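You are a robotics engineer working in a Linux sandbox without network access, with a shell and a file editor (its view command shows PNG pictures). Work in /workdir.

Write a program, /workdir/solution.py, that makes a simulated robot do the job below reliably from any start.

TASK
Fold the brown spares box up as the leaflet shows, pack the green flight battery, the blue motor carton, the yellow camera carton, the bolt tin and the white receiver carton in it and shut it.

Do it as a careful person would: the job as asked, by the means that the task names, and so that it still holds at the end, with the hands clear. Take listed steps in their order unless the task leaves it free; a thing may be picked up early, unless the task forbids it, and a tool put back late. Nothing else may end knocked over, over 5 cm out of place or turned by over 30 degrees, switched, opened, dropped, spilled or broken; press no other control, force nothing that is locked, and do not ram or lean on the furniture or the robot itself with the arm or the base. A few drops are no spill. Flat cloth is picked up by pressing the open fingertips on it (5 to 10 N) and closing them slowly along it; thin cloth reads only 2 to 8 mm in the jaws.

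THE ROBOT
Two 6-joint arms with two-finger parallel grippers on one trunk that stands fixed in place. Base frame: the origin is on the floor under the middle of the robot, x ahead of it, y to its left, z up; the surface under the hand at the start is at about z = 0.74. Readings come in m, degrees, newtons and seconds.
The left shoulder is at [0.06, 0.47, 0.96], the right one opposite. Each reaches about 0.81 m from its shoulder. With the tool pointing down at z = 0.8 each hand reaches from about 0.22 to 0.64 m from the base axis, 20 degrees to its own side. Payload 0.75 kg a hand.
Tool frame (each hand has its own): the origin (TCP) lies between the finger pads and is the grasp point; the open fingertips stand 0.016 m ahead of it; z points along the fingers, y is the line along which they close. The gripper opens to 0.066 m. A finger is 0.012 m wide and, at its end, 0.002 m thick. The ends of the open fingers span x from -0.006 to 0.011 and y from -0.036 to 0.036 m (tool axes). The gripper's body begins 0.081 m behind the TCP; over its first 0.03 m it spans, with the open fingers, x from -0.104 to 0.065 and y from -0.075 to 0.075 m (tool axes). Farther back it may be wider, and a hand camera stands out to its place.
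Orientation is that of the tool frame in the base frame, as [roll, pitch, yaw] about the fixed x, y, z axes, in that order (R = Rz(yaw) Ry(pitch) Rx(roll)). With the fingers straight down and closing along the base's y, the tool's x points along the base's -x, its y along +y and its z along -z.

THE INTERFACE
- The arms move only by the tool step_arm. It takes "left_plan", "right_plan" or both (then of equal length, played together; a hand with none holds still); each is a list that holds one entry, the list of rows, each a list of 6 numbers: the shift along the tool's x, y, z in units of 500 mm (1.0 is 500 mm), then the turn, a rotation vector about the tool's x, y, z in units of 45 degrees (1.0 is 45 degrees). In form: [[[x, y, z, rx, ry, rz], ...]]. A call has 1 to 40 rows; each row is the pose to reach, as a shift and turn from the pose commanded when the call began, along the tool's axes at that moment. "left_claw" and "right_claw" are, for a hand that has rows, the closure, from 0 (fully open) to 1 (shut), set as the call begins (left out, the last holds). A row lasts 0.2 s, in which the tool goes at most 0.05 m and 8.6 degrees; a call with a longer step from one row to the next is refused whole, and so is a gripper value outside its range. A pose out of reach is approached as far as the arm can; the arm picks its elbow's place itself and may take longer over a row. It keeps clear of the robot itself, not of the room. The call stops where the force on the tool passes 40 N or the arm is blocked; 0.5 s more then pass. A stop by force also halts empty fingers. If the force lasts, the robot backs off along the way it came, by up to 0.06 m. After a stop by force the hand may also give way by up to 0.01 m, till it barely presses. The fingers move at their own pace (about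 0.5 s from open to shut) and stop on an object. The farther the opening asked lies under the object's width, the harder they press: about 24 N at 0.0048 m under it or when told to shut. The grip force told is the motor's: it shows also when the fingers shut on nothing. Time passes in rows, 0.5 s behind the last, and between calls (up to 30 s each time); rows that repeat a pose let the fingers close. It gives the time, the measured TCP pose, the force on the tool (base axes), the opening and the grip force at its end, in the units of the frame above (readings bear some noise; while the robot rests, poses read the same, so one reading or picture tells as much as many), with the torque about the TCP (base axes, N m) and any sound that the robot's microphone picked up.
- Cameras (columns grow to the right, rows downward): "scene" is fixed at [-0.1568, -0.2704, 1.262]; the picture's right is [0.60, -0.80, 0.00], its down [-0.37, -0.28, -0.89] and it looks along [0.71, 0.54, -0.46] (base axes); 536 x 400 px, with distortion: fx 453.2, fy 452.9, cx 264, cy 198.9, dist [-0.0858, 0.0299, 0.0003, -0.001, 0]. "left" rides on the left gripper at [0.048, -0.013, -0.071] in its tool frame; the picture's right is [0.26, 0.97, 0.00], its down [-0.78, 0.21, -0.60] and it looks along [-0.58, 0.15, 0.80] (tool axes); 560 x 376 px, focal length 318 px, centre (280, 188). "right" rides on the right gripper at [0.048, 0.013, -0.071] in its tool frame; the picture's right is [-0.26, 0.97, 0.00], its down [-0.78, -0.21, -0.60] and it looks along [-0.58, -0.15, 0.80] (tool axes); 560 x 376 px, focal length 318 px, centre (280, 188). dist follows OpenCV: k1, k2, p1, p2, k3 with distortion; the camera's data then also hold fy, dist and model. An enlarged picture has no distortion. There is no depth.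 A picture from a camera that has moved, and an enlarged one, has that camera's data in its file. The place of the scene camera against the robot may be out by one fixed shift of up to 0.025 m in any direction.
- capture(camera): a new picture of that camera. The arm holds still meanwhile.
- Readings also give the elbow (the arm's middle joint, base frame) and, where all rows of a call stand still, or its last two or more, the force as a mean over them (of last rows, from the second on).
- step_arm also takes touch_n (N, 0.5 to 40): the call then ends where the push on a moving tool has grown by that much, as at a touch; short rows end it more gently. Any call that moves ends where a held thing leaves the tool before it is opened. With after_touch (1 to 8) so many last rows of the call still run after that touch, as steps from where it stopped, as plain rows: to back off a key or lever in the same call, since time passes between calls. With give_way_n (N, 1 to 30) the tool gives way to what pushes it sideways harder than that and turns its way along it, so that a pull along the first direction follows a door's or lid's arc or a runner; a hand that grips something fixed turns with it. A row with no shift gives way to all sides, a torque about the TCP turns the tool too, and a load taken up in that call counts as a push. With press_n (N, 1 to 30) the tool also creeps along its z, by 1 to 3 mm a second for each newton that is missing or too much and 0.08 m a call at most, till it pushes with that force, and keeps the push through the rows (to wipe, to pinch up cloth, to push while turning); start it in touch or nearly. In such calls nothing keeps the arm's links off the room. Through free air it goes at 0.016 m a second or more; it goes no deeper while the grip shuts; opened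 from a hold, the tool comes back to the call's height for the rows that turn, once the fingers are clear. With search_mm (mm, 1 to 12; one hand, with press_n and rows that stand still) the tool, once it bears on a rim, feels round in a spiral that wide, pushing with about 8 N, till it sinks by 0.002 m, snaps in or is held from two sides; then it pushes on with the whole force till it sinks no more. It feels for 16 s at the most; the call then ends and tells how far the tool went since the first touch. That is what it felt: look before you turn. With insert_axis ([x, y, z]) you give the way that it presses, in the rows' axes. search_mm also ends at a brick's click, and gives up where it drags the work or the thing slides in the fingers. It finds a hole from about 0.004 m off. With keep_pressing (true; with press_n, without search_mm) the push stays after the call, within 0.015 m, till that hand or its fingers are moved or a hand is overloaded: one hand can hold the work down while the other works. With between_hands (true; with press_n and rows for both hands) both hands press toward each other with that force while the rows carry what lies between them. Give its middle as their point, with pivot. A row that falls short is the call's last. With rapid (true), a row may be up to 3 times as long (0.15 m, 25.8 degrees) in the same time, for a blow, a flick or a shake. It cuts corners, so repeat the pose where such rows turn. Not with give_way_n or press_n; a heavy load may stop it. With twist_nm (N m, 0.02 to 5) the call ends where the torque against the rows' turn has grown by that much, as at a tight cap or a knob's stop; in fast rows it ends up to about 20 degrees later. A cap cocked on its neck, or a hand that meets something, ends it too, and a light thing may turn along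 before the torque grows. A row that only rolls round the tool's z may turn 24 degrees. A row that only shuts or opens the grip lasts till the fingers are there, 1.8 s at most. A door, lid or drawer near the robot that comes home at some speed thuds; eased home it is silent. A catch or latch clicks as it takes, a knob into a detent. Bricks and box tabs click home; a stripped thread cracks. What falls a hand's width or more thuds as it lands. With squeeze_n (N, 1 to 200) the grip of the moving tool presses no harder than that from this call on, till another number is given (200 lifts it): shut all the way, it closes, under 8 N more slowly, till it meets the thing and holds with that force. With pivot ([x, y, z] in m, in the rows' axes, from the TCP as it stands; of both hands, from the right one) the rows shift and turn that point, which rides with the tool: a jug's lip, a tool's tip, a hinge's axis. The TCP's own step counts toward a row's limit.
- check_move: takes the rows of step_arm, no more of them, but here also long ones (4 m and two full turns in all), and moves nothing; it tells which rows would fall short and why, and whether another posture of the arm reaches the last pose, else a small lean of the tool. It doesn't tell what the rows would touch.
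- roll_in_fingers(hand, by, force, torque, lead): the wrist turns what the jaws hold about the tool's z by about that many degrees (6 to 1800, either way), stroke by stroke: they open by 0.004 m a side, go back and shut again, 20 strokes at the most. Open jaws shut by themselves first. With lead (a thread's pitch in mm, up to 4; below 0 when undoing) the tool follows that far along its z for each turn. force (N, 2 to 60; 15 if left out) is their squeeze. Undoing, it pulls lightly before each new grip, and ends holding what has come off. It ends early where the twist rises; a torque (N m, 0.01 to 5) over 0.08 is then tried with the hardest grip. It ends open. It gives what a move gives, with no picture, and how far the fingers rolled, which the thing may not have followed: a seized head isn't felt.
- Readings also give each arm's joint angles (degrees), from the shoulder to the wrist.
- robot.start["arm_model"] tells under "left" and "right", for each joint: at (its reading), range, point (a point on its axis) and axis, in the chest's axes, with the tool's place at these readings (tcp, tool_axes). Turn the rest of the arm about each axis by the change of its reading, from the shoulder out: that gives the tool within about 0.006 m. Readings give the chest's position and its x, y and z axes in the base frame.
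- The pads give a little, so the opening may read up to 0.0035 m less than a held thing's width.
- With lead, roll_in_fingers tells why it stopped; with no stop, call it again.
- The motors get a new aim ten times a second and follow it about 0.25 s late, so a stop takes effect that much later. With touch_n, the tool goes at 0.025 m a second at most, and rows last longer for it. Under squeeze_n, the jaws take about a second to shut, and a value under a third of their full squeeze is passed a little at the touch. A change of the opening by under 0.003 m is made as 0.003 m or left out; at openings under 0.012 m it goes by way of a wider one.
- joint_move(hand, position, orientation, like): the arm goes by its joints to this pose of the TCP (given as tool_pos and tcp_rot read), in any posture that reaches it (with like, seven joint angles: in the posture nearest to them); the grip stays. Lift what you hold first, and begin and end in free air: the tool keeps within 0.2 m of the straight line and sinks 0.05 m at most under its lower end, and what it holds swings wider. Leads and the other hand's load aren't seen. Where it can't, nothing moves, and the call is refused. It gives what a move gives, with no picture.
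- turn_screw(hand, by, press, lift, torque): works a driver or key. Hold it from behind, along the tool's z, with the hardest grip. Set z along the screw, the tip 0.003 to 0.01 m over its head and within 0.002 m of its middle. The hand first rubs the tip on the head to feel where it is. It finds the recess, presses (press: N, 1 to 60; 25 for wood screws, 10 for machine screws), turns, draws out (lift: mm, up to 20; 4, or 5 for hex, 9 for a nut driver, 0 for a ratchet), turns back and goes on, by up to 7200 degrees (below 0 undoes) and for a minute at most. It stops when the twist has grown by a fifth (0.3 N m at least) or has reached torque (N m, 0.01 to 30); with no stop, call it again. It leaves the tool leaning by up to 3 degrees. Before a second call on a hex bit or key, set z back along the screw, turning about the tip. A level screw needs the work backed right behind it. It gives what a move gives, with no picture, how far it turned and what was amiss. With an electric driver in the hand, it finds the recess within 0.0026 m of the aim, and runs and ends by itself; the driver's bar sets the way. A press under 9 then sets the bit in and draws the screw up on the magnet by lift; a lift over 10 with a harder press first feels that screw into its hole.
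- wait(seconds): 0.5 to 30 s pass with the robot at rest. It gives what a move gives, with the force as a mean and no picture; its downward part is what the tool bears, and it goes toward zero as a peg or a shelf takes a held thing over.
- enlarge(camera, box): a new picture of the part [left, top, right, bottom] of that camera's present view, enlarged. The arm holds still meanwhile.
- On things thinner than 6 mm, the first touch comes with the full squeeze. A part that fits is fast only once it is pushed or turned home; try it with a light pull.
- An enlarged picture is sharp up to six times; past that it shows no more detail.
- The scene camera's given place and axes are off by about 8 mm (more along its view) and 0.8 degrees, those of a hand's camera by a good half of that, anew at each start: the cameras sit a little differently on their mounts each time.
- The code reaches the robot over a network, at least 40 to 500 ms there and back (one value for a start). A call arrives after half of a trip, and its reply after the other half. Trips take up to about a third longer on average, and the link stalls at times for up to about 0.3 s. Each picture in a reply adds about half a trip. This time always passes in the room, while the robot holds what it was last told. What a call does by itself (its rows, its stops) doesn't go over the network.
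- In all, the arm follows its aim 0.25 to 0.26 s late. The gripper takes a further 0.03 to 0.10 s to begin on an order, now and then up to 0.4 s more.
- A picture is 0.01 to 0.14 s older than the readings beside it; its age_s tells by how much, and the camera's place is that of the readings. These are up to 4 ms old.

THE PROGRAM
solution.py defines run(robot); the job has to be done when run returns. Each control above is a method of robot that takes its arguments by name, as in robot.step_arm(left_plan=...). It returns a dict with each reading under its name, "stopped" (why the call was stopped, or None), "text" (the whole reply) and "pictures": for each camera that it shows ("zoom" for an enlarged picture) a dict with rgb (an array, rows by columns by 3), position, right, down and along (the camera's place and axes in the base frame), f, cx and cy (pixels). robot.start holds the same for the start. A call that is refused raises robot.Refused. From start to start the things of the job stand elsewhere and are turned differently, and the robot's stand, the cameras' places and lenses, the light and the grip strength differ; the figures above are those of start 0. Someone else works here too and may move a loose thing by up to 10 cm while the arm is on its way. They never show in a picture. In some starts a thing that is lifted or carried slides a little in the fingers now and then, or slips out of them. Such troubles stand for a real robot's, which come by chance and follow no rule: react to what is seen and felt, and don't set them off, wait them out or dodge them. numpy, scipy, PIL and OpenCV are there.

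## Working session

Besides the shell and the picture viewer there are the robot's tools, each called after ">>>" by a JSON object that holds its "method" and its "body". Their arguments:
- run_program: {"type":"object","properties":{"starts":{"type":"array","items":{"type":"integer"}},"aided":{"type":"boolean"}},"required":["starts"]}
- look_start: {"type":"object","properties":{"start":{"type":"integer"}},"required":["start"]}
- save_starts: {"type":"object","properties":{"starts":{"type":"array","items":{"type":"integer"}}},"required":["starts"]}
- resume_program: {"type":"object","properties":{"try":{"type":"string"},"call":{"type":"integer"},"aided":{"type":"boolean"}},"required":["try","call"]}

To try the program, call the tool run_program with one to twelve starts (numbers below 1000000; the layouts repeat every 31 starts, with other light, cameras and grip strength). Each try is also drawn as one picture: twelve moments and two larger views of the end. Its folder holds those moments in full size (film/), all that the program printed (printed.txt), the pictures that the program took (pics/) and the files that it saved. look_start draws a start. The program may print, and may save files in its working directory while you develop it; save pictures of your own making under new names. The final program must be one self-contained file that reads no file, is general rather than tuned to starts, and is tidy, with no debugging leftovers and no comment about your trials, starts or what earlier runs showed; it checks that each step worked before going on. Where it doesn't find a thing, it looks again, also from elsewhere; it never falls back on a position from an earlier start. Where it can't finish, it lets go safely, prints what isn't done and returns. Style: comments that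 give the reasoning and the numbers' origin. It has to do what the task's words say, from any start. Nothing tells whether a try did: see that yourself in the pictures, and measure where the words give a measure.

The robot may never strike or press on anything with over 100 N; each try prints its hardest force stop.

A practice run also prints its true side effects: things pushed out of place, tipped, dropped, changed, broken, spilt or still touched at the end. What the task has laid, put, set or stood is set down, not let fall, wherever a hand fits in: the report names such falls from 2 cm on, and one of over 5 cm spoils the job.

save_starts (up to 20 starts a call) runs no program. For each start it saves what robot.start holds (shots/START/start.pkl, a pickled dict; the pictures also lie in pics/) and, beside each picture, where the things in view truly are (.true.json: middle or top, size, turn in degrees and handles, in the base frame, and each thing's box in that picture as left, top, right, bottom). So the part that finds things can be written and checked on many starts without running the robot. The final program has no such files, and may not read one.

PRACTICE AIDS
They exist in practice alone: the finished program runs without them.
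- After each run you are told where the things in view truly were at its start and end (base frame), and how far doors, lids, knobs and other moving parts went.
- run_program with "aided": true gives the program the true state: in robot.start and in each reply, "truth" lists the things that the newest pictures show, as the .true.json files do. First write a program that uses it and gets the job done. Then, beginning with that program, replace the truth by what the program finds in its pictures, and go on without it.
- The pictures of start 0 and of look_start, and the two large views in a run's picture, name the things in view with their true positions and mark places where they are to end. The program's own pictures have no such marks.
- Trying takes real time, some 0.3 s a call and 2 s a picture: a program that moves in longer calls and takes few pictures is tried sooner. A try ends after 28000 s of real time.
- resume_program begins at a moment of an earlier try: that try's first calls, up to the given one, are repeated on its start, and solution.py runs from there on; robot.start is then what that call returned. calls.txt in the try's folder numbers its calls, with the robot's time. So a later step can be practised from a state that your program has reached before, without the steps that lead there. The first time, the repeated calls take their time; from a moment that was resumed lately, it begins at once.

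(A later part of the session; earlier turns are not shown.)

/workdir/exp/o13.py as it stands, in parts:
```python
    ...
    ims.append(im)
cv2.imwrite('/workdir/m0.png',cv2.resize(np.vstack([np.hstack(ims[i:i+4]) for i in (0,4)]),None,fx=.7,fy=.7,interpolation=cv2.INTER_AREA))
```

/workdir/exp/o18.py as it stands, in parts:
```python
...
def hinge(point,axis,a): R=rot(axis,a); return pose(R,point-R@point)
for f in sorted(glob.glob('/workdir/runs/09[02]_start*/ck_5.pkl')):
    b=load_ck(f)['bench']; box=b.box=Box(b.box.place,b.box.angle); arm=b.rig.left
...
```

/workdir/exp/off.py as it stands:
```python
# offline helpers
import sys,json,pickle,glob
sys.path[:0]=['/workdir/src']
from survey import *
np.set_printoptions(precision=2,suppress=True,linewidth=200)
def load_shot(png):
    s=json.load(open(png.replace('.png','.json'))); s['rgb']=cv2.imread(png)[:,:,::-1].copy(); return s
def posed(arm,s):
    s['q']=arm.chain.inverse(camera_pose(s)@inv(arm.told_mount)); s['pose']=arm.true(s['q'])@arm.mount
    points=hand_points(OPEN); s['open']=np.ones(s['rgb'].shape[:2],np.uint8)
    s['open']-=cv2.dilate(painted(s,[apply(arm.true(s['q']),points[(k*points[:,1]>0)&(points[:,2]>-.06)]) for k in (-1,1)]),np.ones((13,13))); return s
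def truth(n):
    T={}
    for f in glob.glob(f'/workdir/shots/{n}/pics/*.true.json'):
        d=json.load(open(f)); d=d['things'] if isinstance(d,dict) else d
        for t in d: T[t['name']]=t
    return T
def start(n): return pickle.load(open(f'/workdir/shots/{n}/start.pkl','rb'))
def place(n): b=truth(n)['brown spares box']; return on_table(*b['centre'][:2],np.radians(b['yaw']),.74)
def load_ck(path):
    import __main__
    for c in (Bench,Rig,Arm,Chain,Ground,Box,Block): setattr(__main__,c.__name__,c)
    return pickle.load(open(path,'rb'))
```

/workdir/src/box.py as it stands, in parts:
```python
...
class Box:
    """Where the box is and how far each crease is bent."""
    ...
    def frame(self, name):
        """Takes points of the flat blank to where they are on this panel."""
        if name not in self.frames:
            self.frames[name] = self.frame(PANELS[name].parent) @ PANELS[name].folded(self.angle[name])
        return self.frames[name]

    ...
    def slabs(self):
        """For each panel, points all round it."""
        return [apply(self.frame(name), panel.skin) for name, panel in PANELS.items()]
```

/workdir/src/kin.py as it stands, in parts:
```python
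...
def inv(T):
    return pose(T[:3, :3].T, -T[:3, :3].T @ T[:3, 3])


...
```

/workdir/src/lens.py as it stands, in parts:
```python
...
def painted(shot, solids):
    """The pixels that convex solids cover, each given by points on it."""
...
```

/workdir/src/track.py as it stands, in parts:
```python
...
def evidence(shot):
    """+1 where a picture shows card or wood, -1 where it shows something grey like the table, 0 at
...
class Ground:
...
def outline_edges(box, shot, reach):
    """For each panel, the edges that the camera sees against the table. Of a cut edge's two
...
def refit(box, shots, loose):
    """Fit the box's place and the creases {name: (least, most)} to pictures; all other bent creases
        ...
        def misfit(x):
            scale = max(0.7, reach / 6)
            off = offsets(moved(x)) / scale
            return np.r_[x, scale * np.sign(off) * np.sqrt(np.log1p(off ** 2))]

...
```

```bash
cd /workdir; for s in 2 9 11 8; do W=170 ./lg 092 $s | sed -n '/^CK l[0-9]/,$p' | grep -v "^FW\|^BW" | tr '\n' ';' | cut -c1-600; echo; done; cat > exp/rfdraw.py <<'EOF'
from off import *
def load_rf(f):
    d=pickle.load(open(f,'rb')); shots=[]
    for s in d['shots']:
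        rgb=cv2.imdecode(np.frombuffer(s['png'],np.uint8),1)[:,:,::-1].copy()
        shots.append(s['cam']|dict(rgb=rgb,pose=s['pose'],open=np.unpackbits(s['open'])[:rgb.shape[0]*rgb.shape[1]].reshape(rgb.shape[:2])))
    return d,shots
def draw(box,s,label=''):
    im=s['rgb'][:,:,::-1].copy(); ev=evidence(s)
    cs=cv2.findContours(painted(s,box.slabs()),cv2.RETR_LIST,cv2.CHAIN_APPROX_NONE)[0]; cv2.drawContours(im,cs,-1,(0,255,0),1)
    for name,e in outline_edges(box,s,3)[0].items():
        for p,m in zip(e.hits,e.misfit(inv(s['pose'])@box.frame(name))): cv2.circle(im,tuple(np.int32(p+.5)),2,(255,0,0) if abs(m)<1.6 else (0,0,255),-1)
    cv2.putText(im,label,(4,14),0,.45,(0,0,255)); return im
if __name__=='__main__':
    rows=[]
    for f in sys.argv[1:]:
        d,shots=load_rf('/workdir/runs/'+f); share,b=refit(Box(d['place'],d['angle']),shots,d['loose'])
        print(f,round(share,2),{n:(round(b.angle[n]),round(d['ang'].get(n,-99))) for n in d['loose']},(inv(d['true'])@b.place)[:3,3]*1000)
        rows.append(np.hstack([draw(b,s,f) for s in shots]))
    cv2.imwrite('/workdir/m0.png',np.vstack(rows))
EOF
cd exp; python3 rfdraw.py 092_start8/rf_0872.pkl 092_start12/rf_0404.pkl
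```

```text
CK l853 853 1643s; 887 1711s fit 1.02*4 e -0,1,0.6 @425,409,177 BW 88/88 L 91/93;CK 7 887 1711s;DONE;

CK l851 851 1686s; STOP 863 row 3 (left hand):  48 N ; PRINT shut the lid: row 3 (left hand):  48 N ; WITHDRAW left Stopped('row 3 (left hand):  48 N ; 870 1731s fit 1.08*4 e 0,-0,-0.2 @422,512,179 BW 33/34 L 10/9;CK l870 870 1731s; 902 1794s fit 1.07*4 e 1,1,-0.3 @421,501,179 BW 88/88 L 90/92;CK 7 902 1794s;DONE;

CK l827 827 1939s; 859 2016s fit 0.76*12 e -1,1,-0.1 @415,431,177 BW 87/88 L 91/92;CK 7 859 2016s;DONE;

CK l840 840 1891s; 872 1966s fit 0.82*12 e 1,2,-0.2 @418,427,178 BW 87/88 L 85/93;CK l872 872 1966s; 881 2014s fit 0.80*12 e 5,-2,-90.1 @414,430,88 BW 90/88 L 97/93;CK 7 881 2014s;DONE;

092_start8/rf_0872.pkl 0.71 {'back wall': (87, 88), 'lid': (73, 93)} [0.92 1.7  0.  ]
092_start12/rf_0404.pkl 0.81 {'left side': (89, 89), 'left back ear': (89, 89)} [ 0.15 -0.07  0.  ]
```

View /workdir/m0.png

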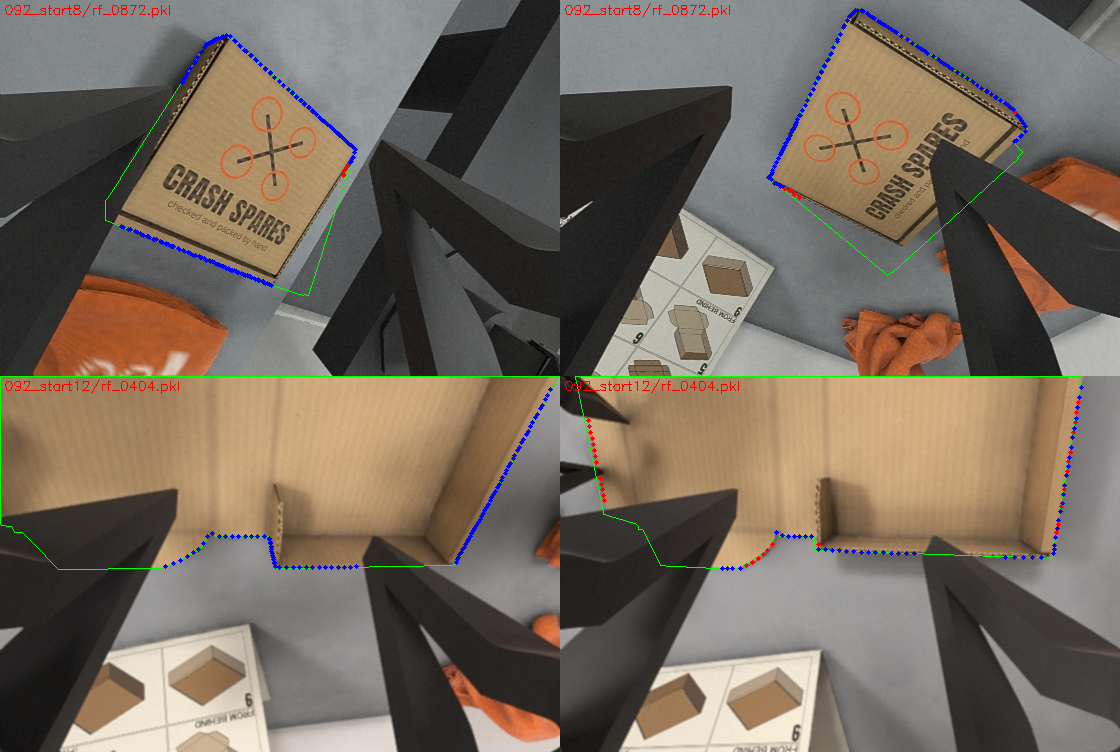

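```bash
cd /workdir && ls && wc -l src/*.py && cat parts.txt
```

```text
an1.py
an2.py
an3.py
an4.py
b
build.py
cal1.pkl
dt
dt2
exp
l
lg
m0.png
m1.png
parts.txt
pics
runs
sheet.py
shots
solution.py
src
src_old1
src_old2
src_old3
start0
sub.py
tools_rect.py
   278 src/arm.py
   227 src/bench.py
    56 src/blank.py
    74 src/box.py
   500 src/fold.py
   100 src/goods.py
   135 src/kin.py
    34 src/lens.py
    71 src/main.py
   154 src/pack.py
   169 src/see.py
    95 src/shut.py
    64 src/survey.py
   154 src/track.py
  2111 total
src/kin.py src/lens.py src/arm.py src/see.py src/box.py src/track.py src/goods.py src/bench.py src/survey.py src/fold.py src/pack.py src/shut.py src/main.py
```

```bash
cd /workdir && cat src/kin.py src/lens.py src/arm.py
```

```text
from functools import lru_cache
from itertools import product

import cv2
import numpy as np
from scipy.optimize import least_squares
from scipy.spatial.transform import Rotation as Rot

MM = 1e-3
X, Y, Z = np.eye(3)


# ---------------------------------------------------------------- geometry

def unit(v):
    v = np.asarray(v, float)
    return v / np.linalg.norm(v)


def rot(axis, deg):
    return cv2.Rodrigues(unit(axis) * np.radians(deg))[0]


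def rotvec(R):
    return Rot.from_matrix(R).as_rotvec()


def pose(R=None, p=(0, 0, 0)):
    T = np.eye(4)
    if R is not None:
        T[:3, :3] = R
    T[:3, 3] = p
    return T


def inv(T):
    return pose(T[:3, :3].T, -T[:3, :3].T @ T[:3, 3])


def apply(T, points):
    return np.asarray(points, float) @ T[:3, :3].T + T[:3, 3]


def nudge(x):
    """The pose of a shift x[:3] (m) and a rotation vector x[3:] (radians)."""
    return pose(cv2.Rodrigues(np.array(x[3:6], float))[0], x[:3])


def hinge(point, axis, deg):
    R = rot(axis, deg)
    return pose(R, point - R @ np.asarray(point, float))


def shifted(T, d):
    return pose(T[:3, :3], T[:3, 3] + d)


def gap(A, B):
    """Distance (m) and angle (degrees) between two poses."""
    c = (np.trace(A[:3, :3].T @ B[:3, :3]) - 1) / 2
    return np.linalg.norm(A[:3, 3] - B[:3, 3]), np.degrees(np.arccos(np.clip(c, -1, 1)))


def blend(A, B, t, about=(0, 0, 0)):
    """The pose at t between A and B; the point 'about' (tool axes) goes straight."""
    R = A[:3, :3] @ cv2.Rodrigues(t * rotvec(A[:3, :3].T @ B[:3, :3]))[0]
    return pose(R, (1 - t) * apply(A, about) + t * apply(B, about) - R @ about)


def spin(i, a):
    """Rotation by a (radians) about the coordinate axis i."""
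    j, k = (i + 1) % 3, (i + 2) % 3
    R = np.eye(3)
    R[j, j] = R[k, k] = np.cos(a)
    R[k, j] = np.sin(a)
    R[j, k] = -R[k, j]
    return R


def on_table(x, y, heading, height):
    return pose(spin(2, heading), (x, y, height))


def heading_of(T):
    return np.arctan2(T[1, 0], T[0, 0])


class Chain:
    """Kinematics of one arm. The link lengths are those of robot.start["arm_model"];
    its third joint is fixed and left out. The right arm mirrors the left."""

    UPPER, FORE, HAND = np.array([0.06, 0, 0.3]), 0.3, 0.2
    FLANGE = np.array([[0, 0, 1.0], [0, 1, 0], [-1, 0, 0]])

    def __init__(self, side, start):
        model = start["arm_model"][side]
        self.sign = -1.0 if side == "left" else 1.0
        self.shoulder = np.add(model["point"][1], start["chest position"])
        self.limits = np.radians(np.delete(model["range"], 2, 0))

    def links(self, q):
        """Tool pose, joint axes and a point on each axis."""
        s = self.sign
        waist = spin(2, s * q[0])
        elbow = self.shoulder + waist @ spin(1, q[1]) @ self.UPPER
        fore = waist @ spin(1, q[1] + q[2] - np.pi / 2)
        wrist = elbow + fore[:, 0] * self.FORE
        rolled = fore @ spin(0, s * q[3])
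        hand = rolled @ spin(1, q[4]) @ spin(0, s * q[5])
        axes = [s * Z, waist[:, 1], waist[:, 1], s * fore[:, 0], rolled[:, 1], s * hand[:, 0]]
        points = [self.shoulder, self.shoulder, elbow, wrist, wrist, wrist]
        return pose(hand @ self.FLANGE, wrist + hand[:, 0] * self.HAND), np.array(axes), np.array(points)

    def forward(self, q):
        return self.links(q)[0]

    def inverse(self, T, near=None):
        """Joint angles for T with the elbow up, or None. Of the two wrist postures it takes
        the one nearest to 'near', else the one with the wrist bent down."""
        s = self.sign
        w = T[:3, 3] - T[:3, 2] * self.HAND - self.shoulder
        heading, r, d = np.arctan2(w[1], w[0]), np.hypot(w[0], w[1]), np.linalg.norm(w)
        upper = np.linalg.norm(self.UPPER)
        c = (upper ** 2 + d ** 2 - self.FORE ** 2) / (2 * upper * d)
        if abs(c) > 1:
            return None
        lean = np.arctan2(r, w[2]) - np.arccos(c) - np.arctan2(self.UPPER[0], self.UPPER[2])
        elbow = spin(1, lean) @ self.UPPER
        pitch = np.arctan2(elbow[2] - w[2], r - elbow[0])
        M = (spin(2, heading) @ spin(1, pitch)).T @ T[:3, :3] @ self.FLANGE.T
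        both = [np.array([s * heading, lean, pitch - lean + np.pi / 2,
                          s * np.arctan2(k * M[1, 0], -k * M[2, 0]),
                          k * np.arccos(np.clip(M[0, 0], -1, 1)),
                          s * np.arctan2(k * M[0, 1], k * M[0, 2])]) for k in (1, -1)]
        return both[0] if near is None else min(both, key=lambda q: np.abs(q - near).sum())
from kin import *
# ---------------------------------------------------------------- cameras

def pixels(shot, points):
    """Columns and rows of points given in the camera's axes."""
    z = np.maximum(points[..., 2], 1e-3)
    x, y = points[..., 0] / z, points[..., 1] / z
    if "dist" in shot:
        k1, k2, p1, p2, k3 = shot["dist"]
        r2 = np.minimum(x * x + y * y, 1.5)
        s = 1 + k1 * r2 + k2 * r2 ** 2 + k3 * r2 ** 3
        x, y = x * s + 2 * p1 * x * y + p2 * (r2 + 2 * x * x), y * s + p1 * (r2 + 2 * y * y) + 2 * p2 * x * y
    return np.stack([shot["f"] * x + shot["cx"], shot.get("fy", shot["f"]) * y + shot["cy"]], -1) - 0.5


def sample(image, uv):
    uv = uv.astype(np.float32)
    return cv2.remap(image, uv[..., 0], uv[..., 1], cv2.INTER_LINEAR, borderMode=cv2.BORDER_REPLICATE)


def in_view(shot, uv, rim=3):
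    h, w = shot["rgb"].shape[:2]
    return (uv[..., 0] > rim) & (uv[..., 0] < w - 1 - rim) & (uv[..., 1] > rim) & (uv[..., 1] < h - 1 - rim)


def painted(shot, solids):
    """The pixels that convex solids cover, each given by points on it."""
    mask, view = np.zeros(shot["rgb"].shape[:2], np.uint8), inv(shot["pose"])
    for points in solids:
        points = apply(view, points)
        points = points[points[:, 2] > 0.02]
        if len(points) > 2:
            cv2.fillConvexPoly(mask, cv2.convexHull(np.int32(pixels(shot, points) * 16)), 1, shift=4)
    return mask
from kin import *
from lens import *
# ---------------------------------------------------------------- the arms

class Trouble(Exception):
    """A step did not work."""


class Stopped(Trouble):
    """The robot ended a move by itself."""


class Slipped(Stopped):
    """What the fingers held has left them."""


# The fingers as the scene camera shows them (tool axes, m): each ends in an edge 10 mm wide and
# 1.3 mm thick, 16 mm ahead of the TCP. From there back the inner face falls away by 0.095, the
# outer face by 0.43, and the two narrow sides by 0.2 (+x) and 0.35 (-x).
TIP = np.array([3.6, 0, 16]) * MM
OPEN = 66 * MM


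def finger(k, width=OPEN):
    """The middle of the inner edge of the fingertip on the side k (+1 or -1) of the tool's y."""
    return TIP + [0, k * width / 2, 0]


@lru_cache
def hand_points(width):
    """Points on the hand's skin (tool axes), about 7 mm apart on the fingers, which come first."""
    points = []
    for k in (-1, 1):
        for d in range(0, 85, 7):
            inner, outer = width / MM / 2 + 0.095 * d, width / MM / 2 + min(1.3 + 0.43 * d, 30)
            xs = np.linspace(max(-1.4 - 0.35 * d, -28), 8.6 + 0.2 * d, 2 + d // 14)
            points += [(x, k * y, 16 - d) for x in xs for y in (inner, outer)]
    # the jaws' rail, the camera, its bracket on the other side, and the wrist
    for xs, half, z in (((-22, 22), 77, -74), ((48, 65), 35, -62), ((-104, -80, -55), 25, -94), ((-35, 35), 35, -170)):
        points += [(x, y, z - dz) for x in xs for y in np.linspace(-half, half, 7) for dz in (0, 30)]
    return np.array(points) * MM


def claw_for(width):
    return float(np.clip(1 - width / OPEN, 0, 1))


def tool(point, at, along, across):
    """Tool pose with its own 'point' at 'at', the fingers along 'along', y near 'across'."""
    z = unit(along)
    y = unit(across - z * np.dot(across, z))
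    R = np.c_[np.cross(y, z), y, z]
    return pose(R, at - R @ point)


class Arm:
    """One arm, driven by where its fingers truly are.

    A joint comes to rest short of its command by its friction and its sag, both measured from
    commands and readings in free air, so every row is sent that much farther. The zero errors
    of the joints and the camera's seat are found anew at each start (see calibrate)."""

    FRICTION = np.radians([0.13, 1.0, 0.36, 0.08, 0.16, 0.15])
    SAG = np.radians([0, 2.88, 1.45, 2.4, 2.0, 0])  # per metre of level lever
    STIFFNESS = np.array([170, 195, 300, 75, 135, 10.0])  # N m per radian
    press, press_at = 0.0, TIP  # newtons with which this point of the tool bears down
    drag = np.zeros(3)  # how hard it pulls along the table meanwhile, as a share of that
    pinning = False  # it holds the blank down while the other hand works
    lost = False  # after a stop the commanded pose is known to some millimetres only

    def __init__(self, side, start):
        self.side = side
        self.chain = Chain(side, start)
        self.zero = np.zeros(6)   # true joint angles less the readings
        self.seat = np.eye(4)     # true tool frame in the frame that the joints give
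        self.read(start)
        self.told_mount = inv(self.reading) @ camera_pose(start["pictures"][side])
        self.mount = self.told_mount
        self.command = self.reading
        self.aim = self.q         # joint angles last aimed at
        self.slack = np.zeros(6)  # where each joint stands in its friction band, -1 to 1
        self.drift = np.zeros(3)  # what the command has to lie beside the model's

    def read(self, reply):
        R = Rot.from_euler("xyz", reply[self.side + "_tcp_rot"], degrees=True).as_matrix()
        self.reading = pose(R, reply[self.side + "_tool_pos"])
        coarse = np.radians(np.delete(reply[self.side + "_joint angles"], 2))
        fine = self.chain.inverse(self.reading, coarse)
        self.q = fine if fine is not None and np.abs(fine - coarse).max() < 0.03 else coarse
        self.width = reply[self.side + "_gripper_width"]
        self.force = np.array(reply[self.side + "_ft_force"])

    def true(self, q):
        return self.chain.forward(q + self.zero) @ self.seat

    @property
    def now(self):
        return self.true(self.q)

    @property
    def goal(self):
        return self.true(self.aim)

    def solve(self, T, near=None):
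        q = self.chain.inverse(T @ inv(self.seat), near)
        return None if q is None else q - self.zero

    def margin(self, q):
        """How many degrees q keeps from the joints' ends, a straight elbow (11.3) and the
        wrist's singular posture; below 0 it should not be used."""
        if q is None:
            return -180.0
        low, high = self.chain.limits.T
        return np.degrees(min((q - low).min() - 0.07, (high - q).min() - 0.07, q[2] - 0.40, q[4] - 0.14))

    def sag(self, q):
        T, axes, points = self.chain.links(q)
        loads = np.array([points[3]] * 3 + [T[:3, 3]] * 3)
        return self.SAG * (np.cross(loads - points, Z) * axes).sum(1)

    def lean(self, q):
        """How far each joint is to be sent beyond q for the hand to bear down."""
        T, axes, points = self.chain.links(q)
        force = self.press * (self.drag - Z)
        return np.cross(axes, apply(T, self.press_at) - points) @ force / self.STIFFNESS

    def lead(self, q, slack):
        """How far each joint is to be sent ahead for its friction. The shoulder's grows with the
        arm's weight on it; where the hand bears down, the table carries much of that."""
        wrist = self.chain.links(q)[2][3] - self.chain.shoulder
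        lead = self.FRICTION * slack
        lead[1] *= (0.33 + 1.8 * np.hypot(*wrist[:2])) * (1 - min(self.press / 17, 1) * (0.7 if slack[1] < 0 else 0.2))
        return lead

    def rows(self, path, loaded):
        """Commands for a path of joint angles. Under load the reading lags on purpose, so the
        path goes on from the last aim; in free air it goes on from the reading."""
        last, slack, out = self.aim if loaded else self.q, self.slack, []
        for q in path:
            slack = np.clip(slack + (q - last) / np.radians(0.1), -1, 1)
            sent = q + self.sag(q) + self.lean(q) + self.lead(q, slack)
            T = self.chain.forward(np.clip(sent, *(self.chain.limits.T + [[0.015], [-0.015]])))
            out.append((shifted(T, self.drift), q, slack))
            last = q
        return out


class Rig:
    """The robot with both its arms."""

    ROW, TURN = 0.048, 8.3  # the most that a row may go, m and degrees

    def __init__(self, robot):
        self.robot = robot
        self.left, self.right = self.arms = [Arm(s, robot.start) for s in ("left", "right")]
        self.text = ""

    def other(self, arm):
        return self.left if arm is self.right else self.right

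    def call(self, name, **args):
        try:
            reply = getattr(self.robot, name)(**args)
        except self.robot.Refused as refusal:
            raise Trouble(f"the robot refused a move: {refusal}") from None
        if "left_tool_pos" in reply:
            for arm in self.arms:
                arm.read(reply)
            self.text += reply["text"]
        return reply

    def jump(self, arm, q):
        """Go by the joints, in free air. It also makes the commanded pose known exactly."""
        T = arm.chain.forward(q + arm.sag(q))
        self.call("joint_move", hand=arm.side, position=T[:3, 3].tolist(),
                  orientation=Rot.from_matrix(T[:3, :3]).as_euler("xyz", degrees=True).tolist(),
                  like=np.insert(np.degrees(q), 2, 0).tolist())
        arm.command, arm.aim, arm.drift, arm.lost = T, q, np.zeros(3), False
        arm.slack = np.clip((q - arm.q) / arm.FRICTION, -1, 1)

    def play(self, paths, width=None, loaded=False, rest=1, **options):
        """Send {arm: joint angles for each row}."""
        n = max(len(p) for p in paths.values()) + rest
        plans = {a: a.rows(list(p) + [p[-1]] * (n - len(p)), loaded) for a, p in paths.items()}
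        steps = {a: [] for a in plans}
        for i in range(n):  # split the rows that the friction's lead has made too long
            before = {a: plans[a][i - 1][0] if i else a.command for a in plans}
            parts = max(int(max(np.divide(gap(before[a], plans[a][i][0]), (self.ROW, self.TURN)))) + 1
                        for a in plans)
            for a in plans:
                T, q, slack = plans[a][i]
                steps[a] += [(blend(before[a], T, (k + 1) / parts), q, slack) for k in range(parts)]
        for a, w in (width or {}).items():
            options[a.side + "_claw"] = claw_for(w)
        for first in range(0, len(next(iter(steps.values()))), 40):
            args = dict(options)
            for a in steps:
                moves = [inv(a.command) @ s[0] for s in steps[a][first:first + 40]]
                args[a.side + "_plan"] = [[np.r_[D[:3, 3] / 0.5, np.degrees(rotvec(D[:3, :3])) / 45].tolist()
                                           for D in moves]]
            reply = self.call("step_arm", **args)
            stopped = reply["stopped"] or ("out of reach" in reply["text"] and "a pose was out of reach")
            if stopped:  # both hands' commands are now their measured poses
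                for a in self.arms:
                    a.command, a.aim = a.chain.forward(a.q + a.sag(a.q)), a.q
                    a.slack, a.lost = np.zeros(6), True
                for a in self.arms:
                    if a.pinning and a not in paths:
                        self.play({a: [a.aim]}, loaded=True, rest=0)
                    else:
                        a.press, a.pinning = 0.0, False
                raise (Slipped if "left the tool" in stopped else Stopped)(stopped)
            for a in steps:
                a.command, a.aim, a.slack = steps[a][first:first + 40][-1]

    def trace(self, arm, poses, step=0.01, about=TIP):
        """Joint angles along straight lines through the poses, 'step' m (or 300 degrees
        for each metre of it) a row."""
        T, q, path = arm.goal, arm.aim, []
        for goal in poses:
            d = np.linalg.norm(apply(goal, about) - apply(T, about))
            n = int(max(d / step, gap(T, goal)[1] / min(7.0, 500 * step))) + 1
            for k in range(n):
                q = arm.solve(blend(T, goal, (k + 1) / n, about), q)
                if q is None:
                    raise Trouble(f"the {arm.side} hand does not reach {goal[:3, 3].round(3)}")
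                path.append(q)
            T = goal
        return path

    def move(self, arm, *poses, step=0.01, about=TIP, width=None, **options):
        return self.play({arm: self.trace(arm, poses, step, about)},
                         None if width is None else {arm: width}, **options)

    def swing(self, arm, *stations, width=None):
        """A free move through these joint angles, straight in the joints, 33 mm a row at the most."""
        fine = np.vstack([np.linspace(a, b, 9)[:-1] for a, b in zip((arm.aim,) + stations, stations)] + [stations[-1]])
        poses = [arm.true(q) for q in fine]
        rows = np.cumsum([0] + [max(np.divide(gap(a, b), (0.033, 7.2))) + 1e-6 for a, b in zip(poses, poses[1:])])
        marks = np.linspace(0, rows[-1], int(rows[-1]) + 2)[1:]
        self.play({arm: np.array([np.interp(marks, rows, joint) for joint in fine.T]).T}, None if width is None else {arm: width})
        if gap(arm.now, arm.goal)[0] > 0.012:
            self.jump(arm, arm.aim)
        if gap(arm.now, arm.goal)[0] > 0.025:
            arm.aim, arm.lost = arm.q, True
            raise Trouble(f"the {arm.side} hand did not get where it was sent")

    def settle(self, arm, within=1 * MM, about=TIP, tries=4):
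        """In free air, bring the reading to the aim; returns what is left."""
        for i in range(tries + 1):
            off = apply(arm.goal, about) - apply(arm.now, about)
            if np.linalg.norm(off) < within or i == tries:
                return off
            arm.drift = np.clip(arm.drift + 0.6 * off, -0.02, 0.02)
            self.play({arm: [arm.aim]})

    def grip(self, arm, width, rows=3, **options):
        return self.play({arm: [arm.aim] * rows}, {arm: width}, loaded=True, rest=0, **options)

    def look(self, arm=None):
        """A picture of a hand's camera, with the joint angles at which it was taken, or of the
        scene camera. "open" is 0 where the hand's own fingers may be."""
        name = arm.side if arm else "scene"
        shot = dict(self.call("capture", camera=name)["pictures"][name])
        shot["pose"], shot["open"] = camera_pose(shot), np.ones(shot["rgb"].shape[:2], np.uint8)
        if arm:
            q = arm.chain.inverse(shot["pose"] @ inv(arm.told_mount), arm.q)
            shot["q"] = arm.q if q is None else q
            shot["pose"] = arm.true(shot["q"]) @ arm.mount
            points = hand_points(OPEN)
            fingers = [apply(arm.true(shot["q"]), points[(k * points[:, 1] > 0) & (points[:, 2] > -0.06)]) for k in (-1, 1)]
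            shot["open"] -= cv2.dilate(painted(shot, fingers), np.ones((13, 13)))
        return shot


def camera_pose(shot):
    U, _, V = np.linalg.svd(np.c_[shot["right"], shot["down"], shot["along"]])
    return pose(U @ V, shot["position"])
```

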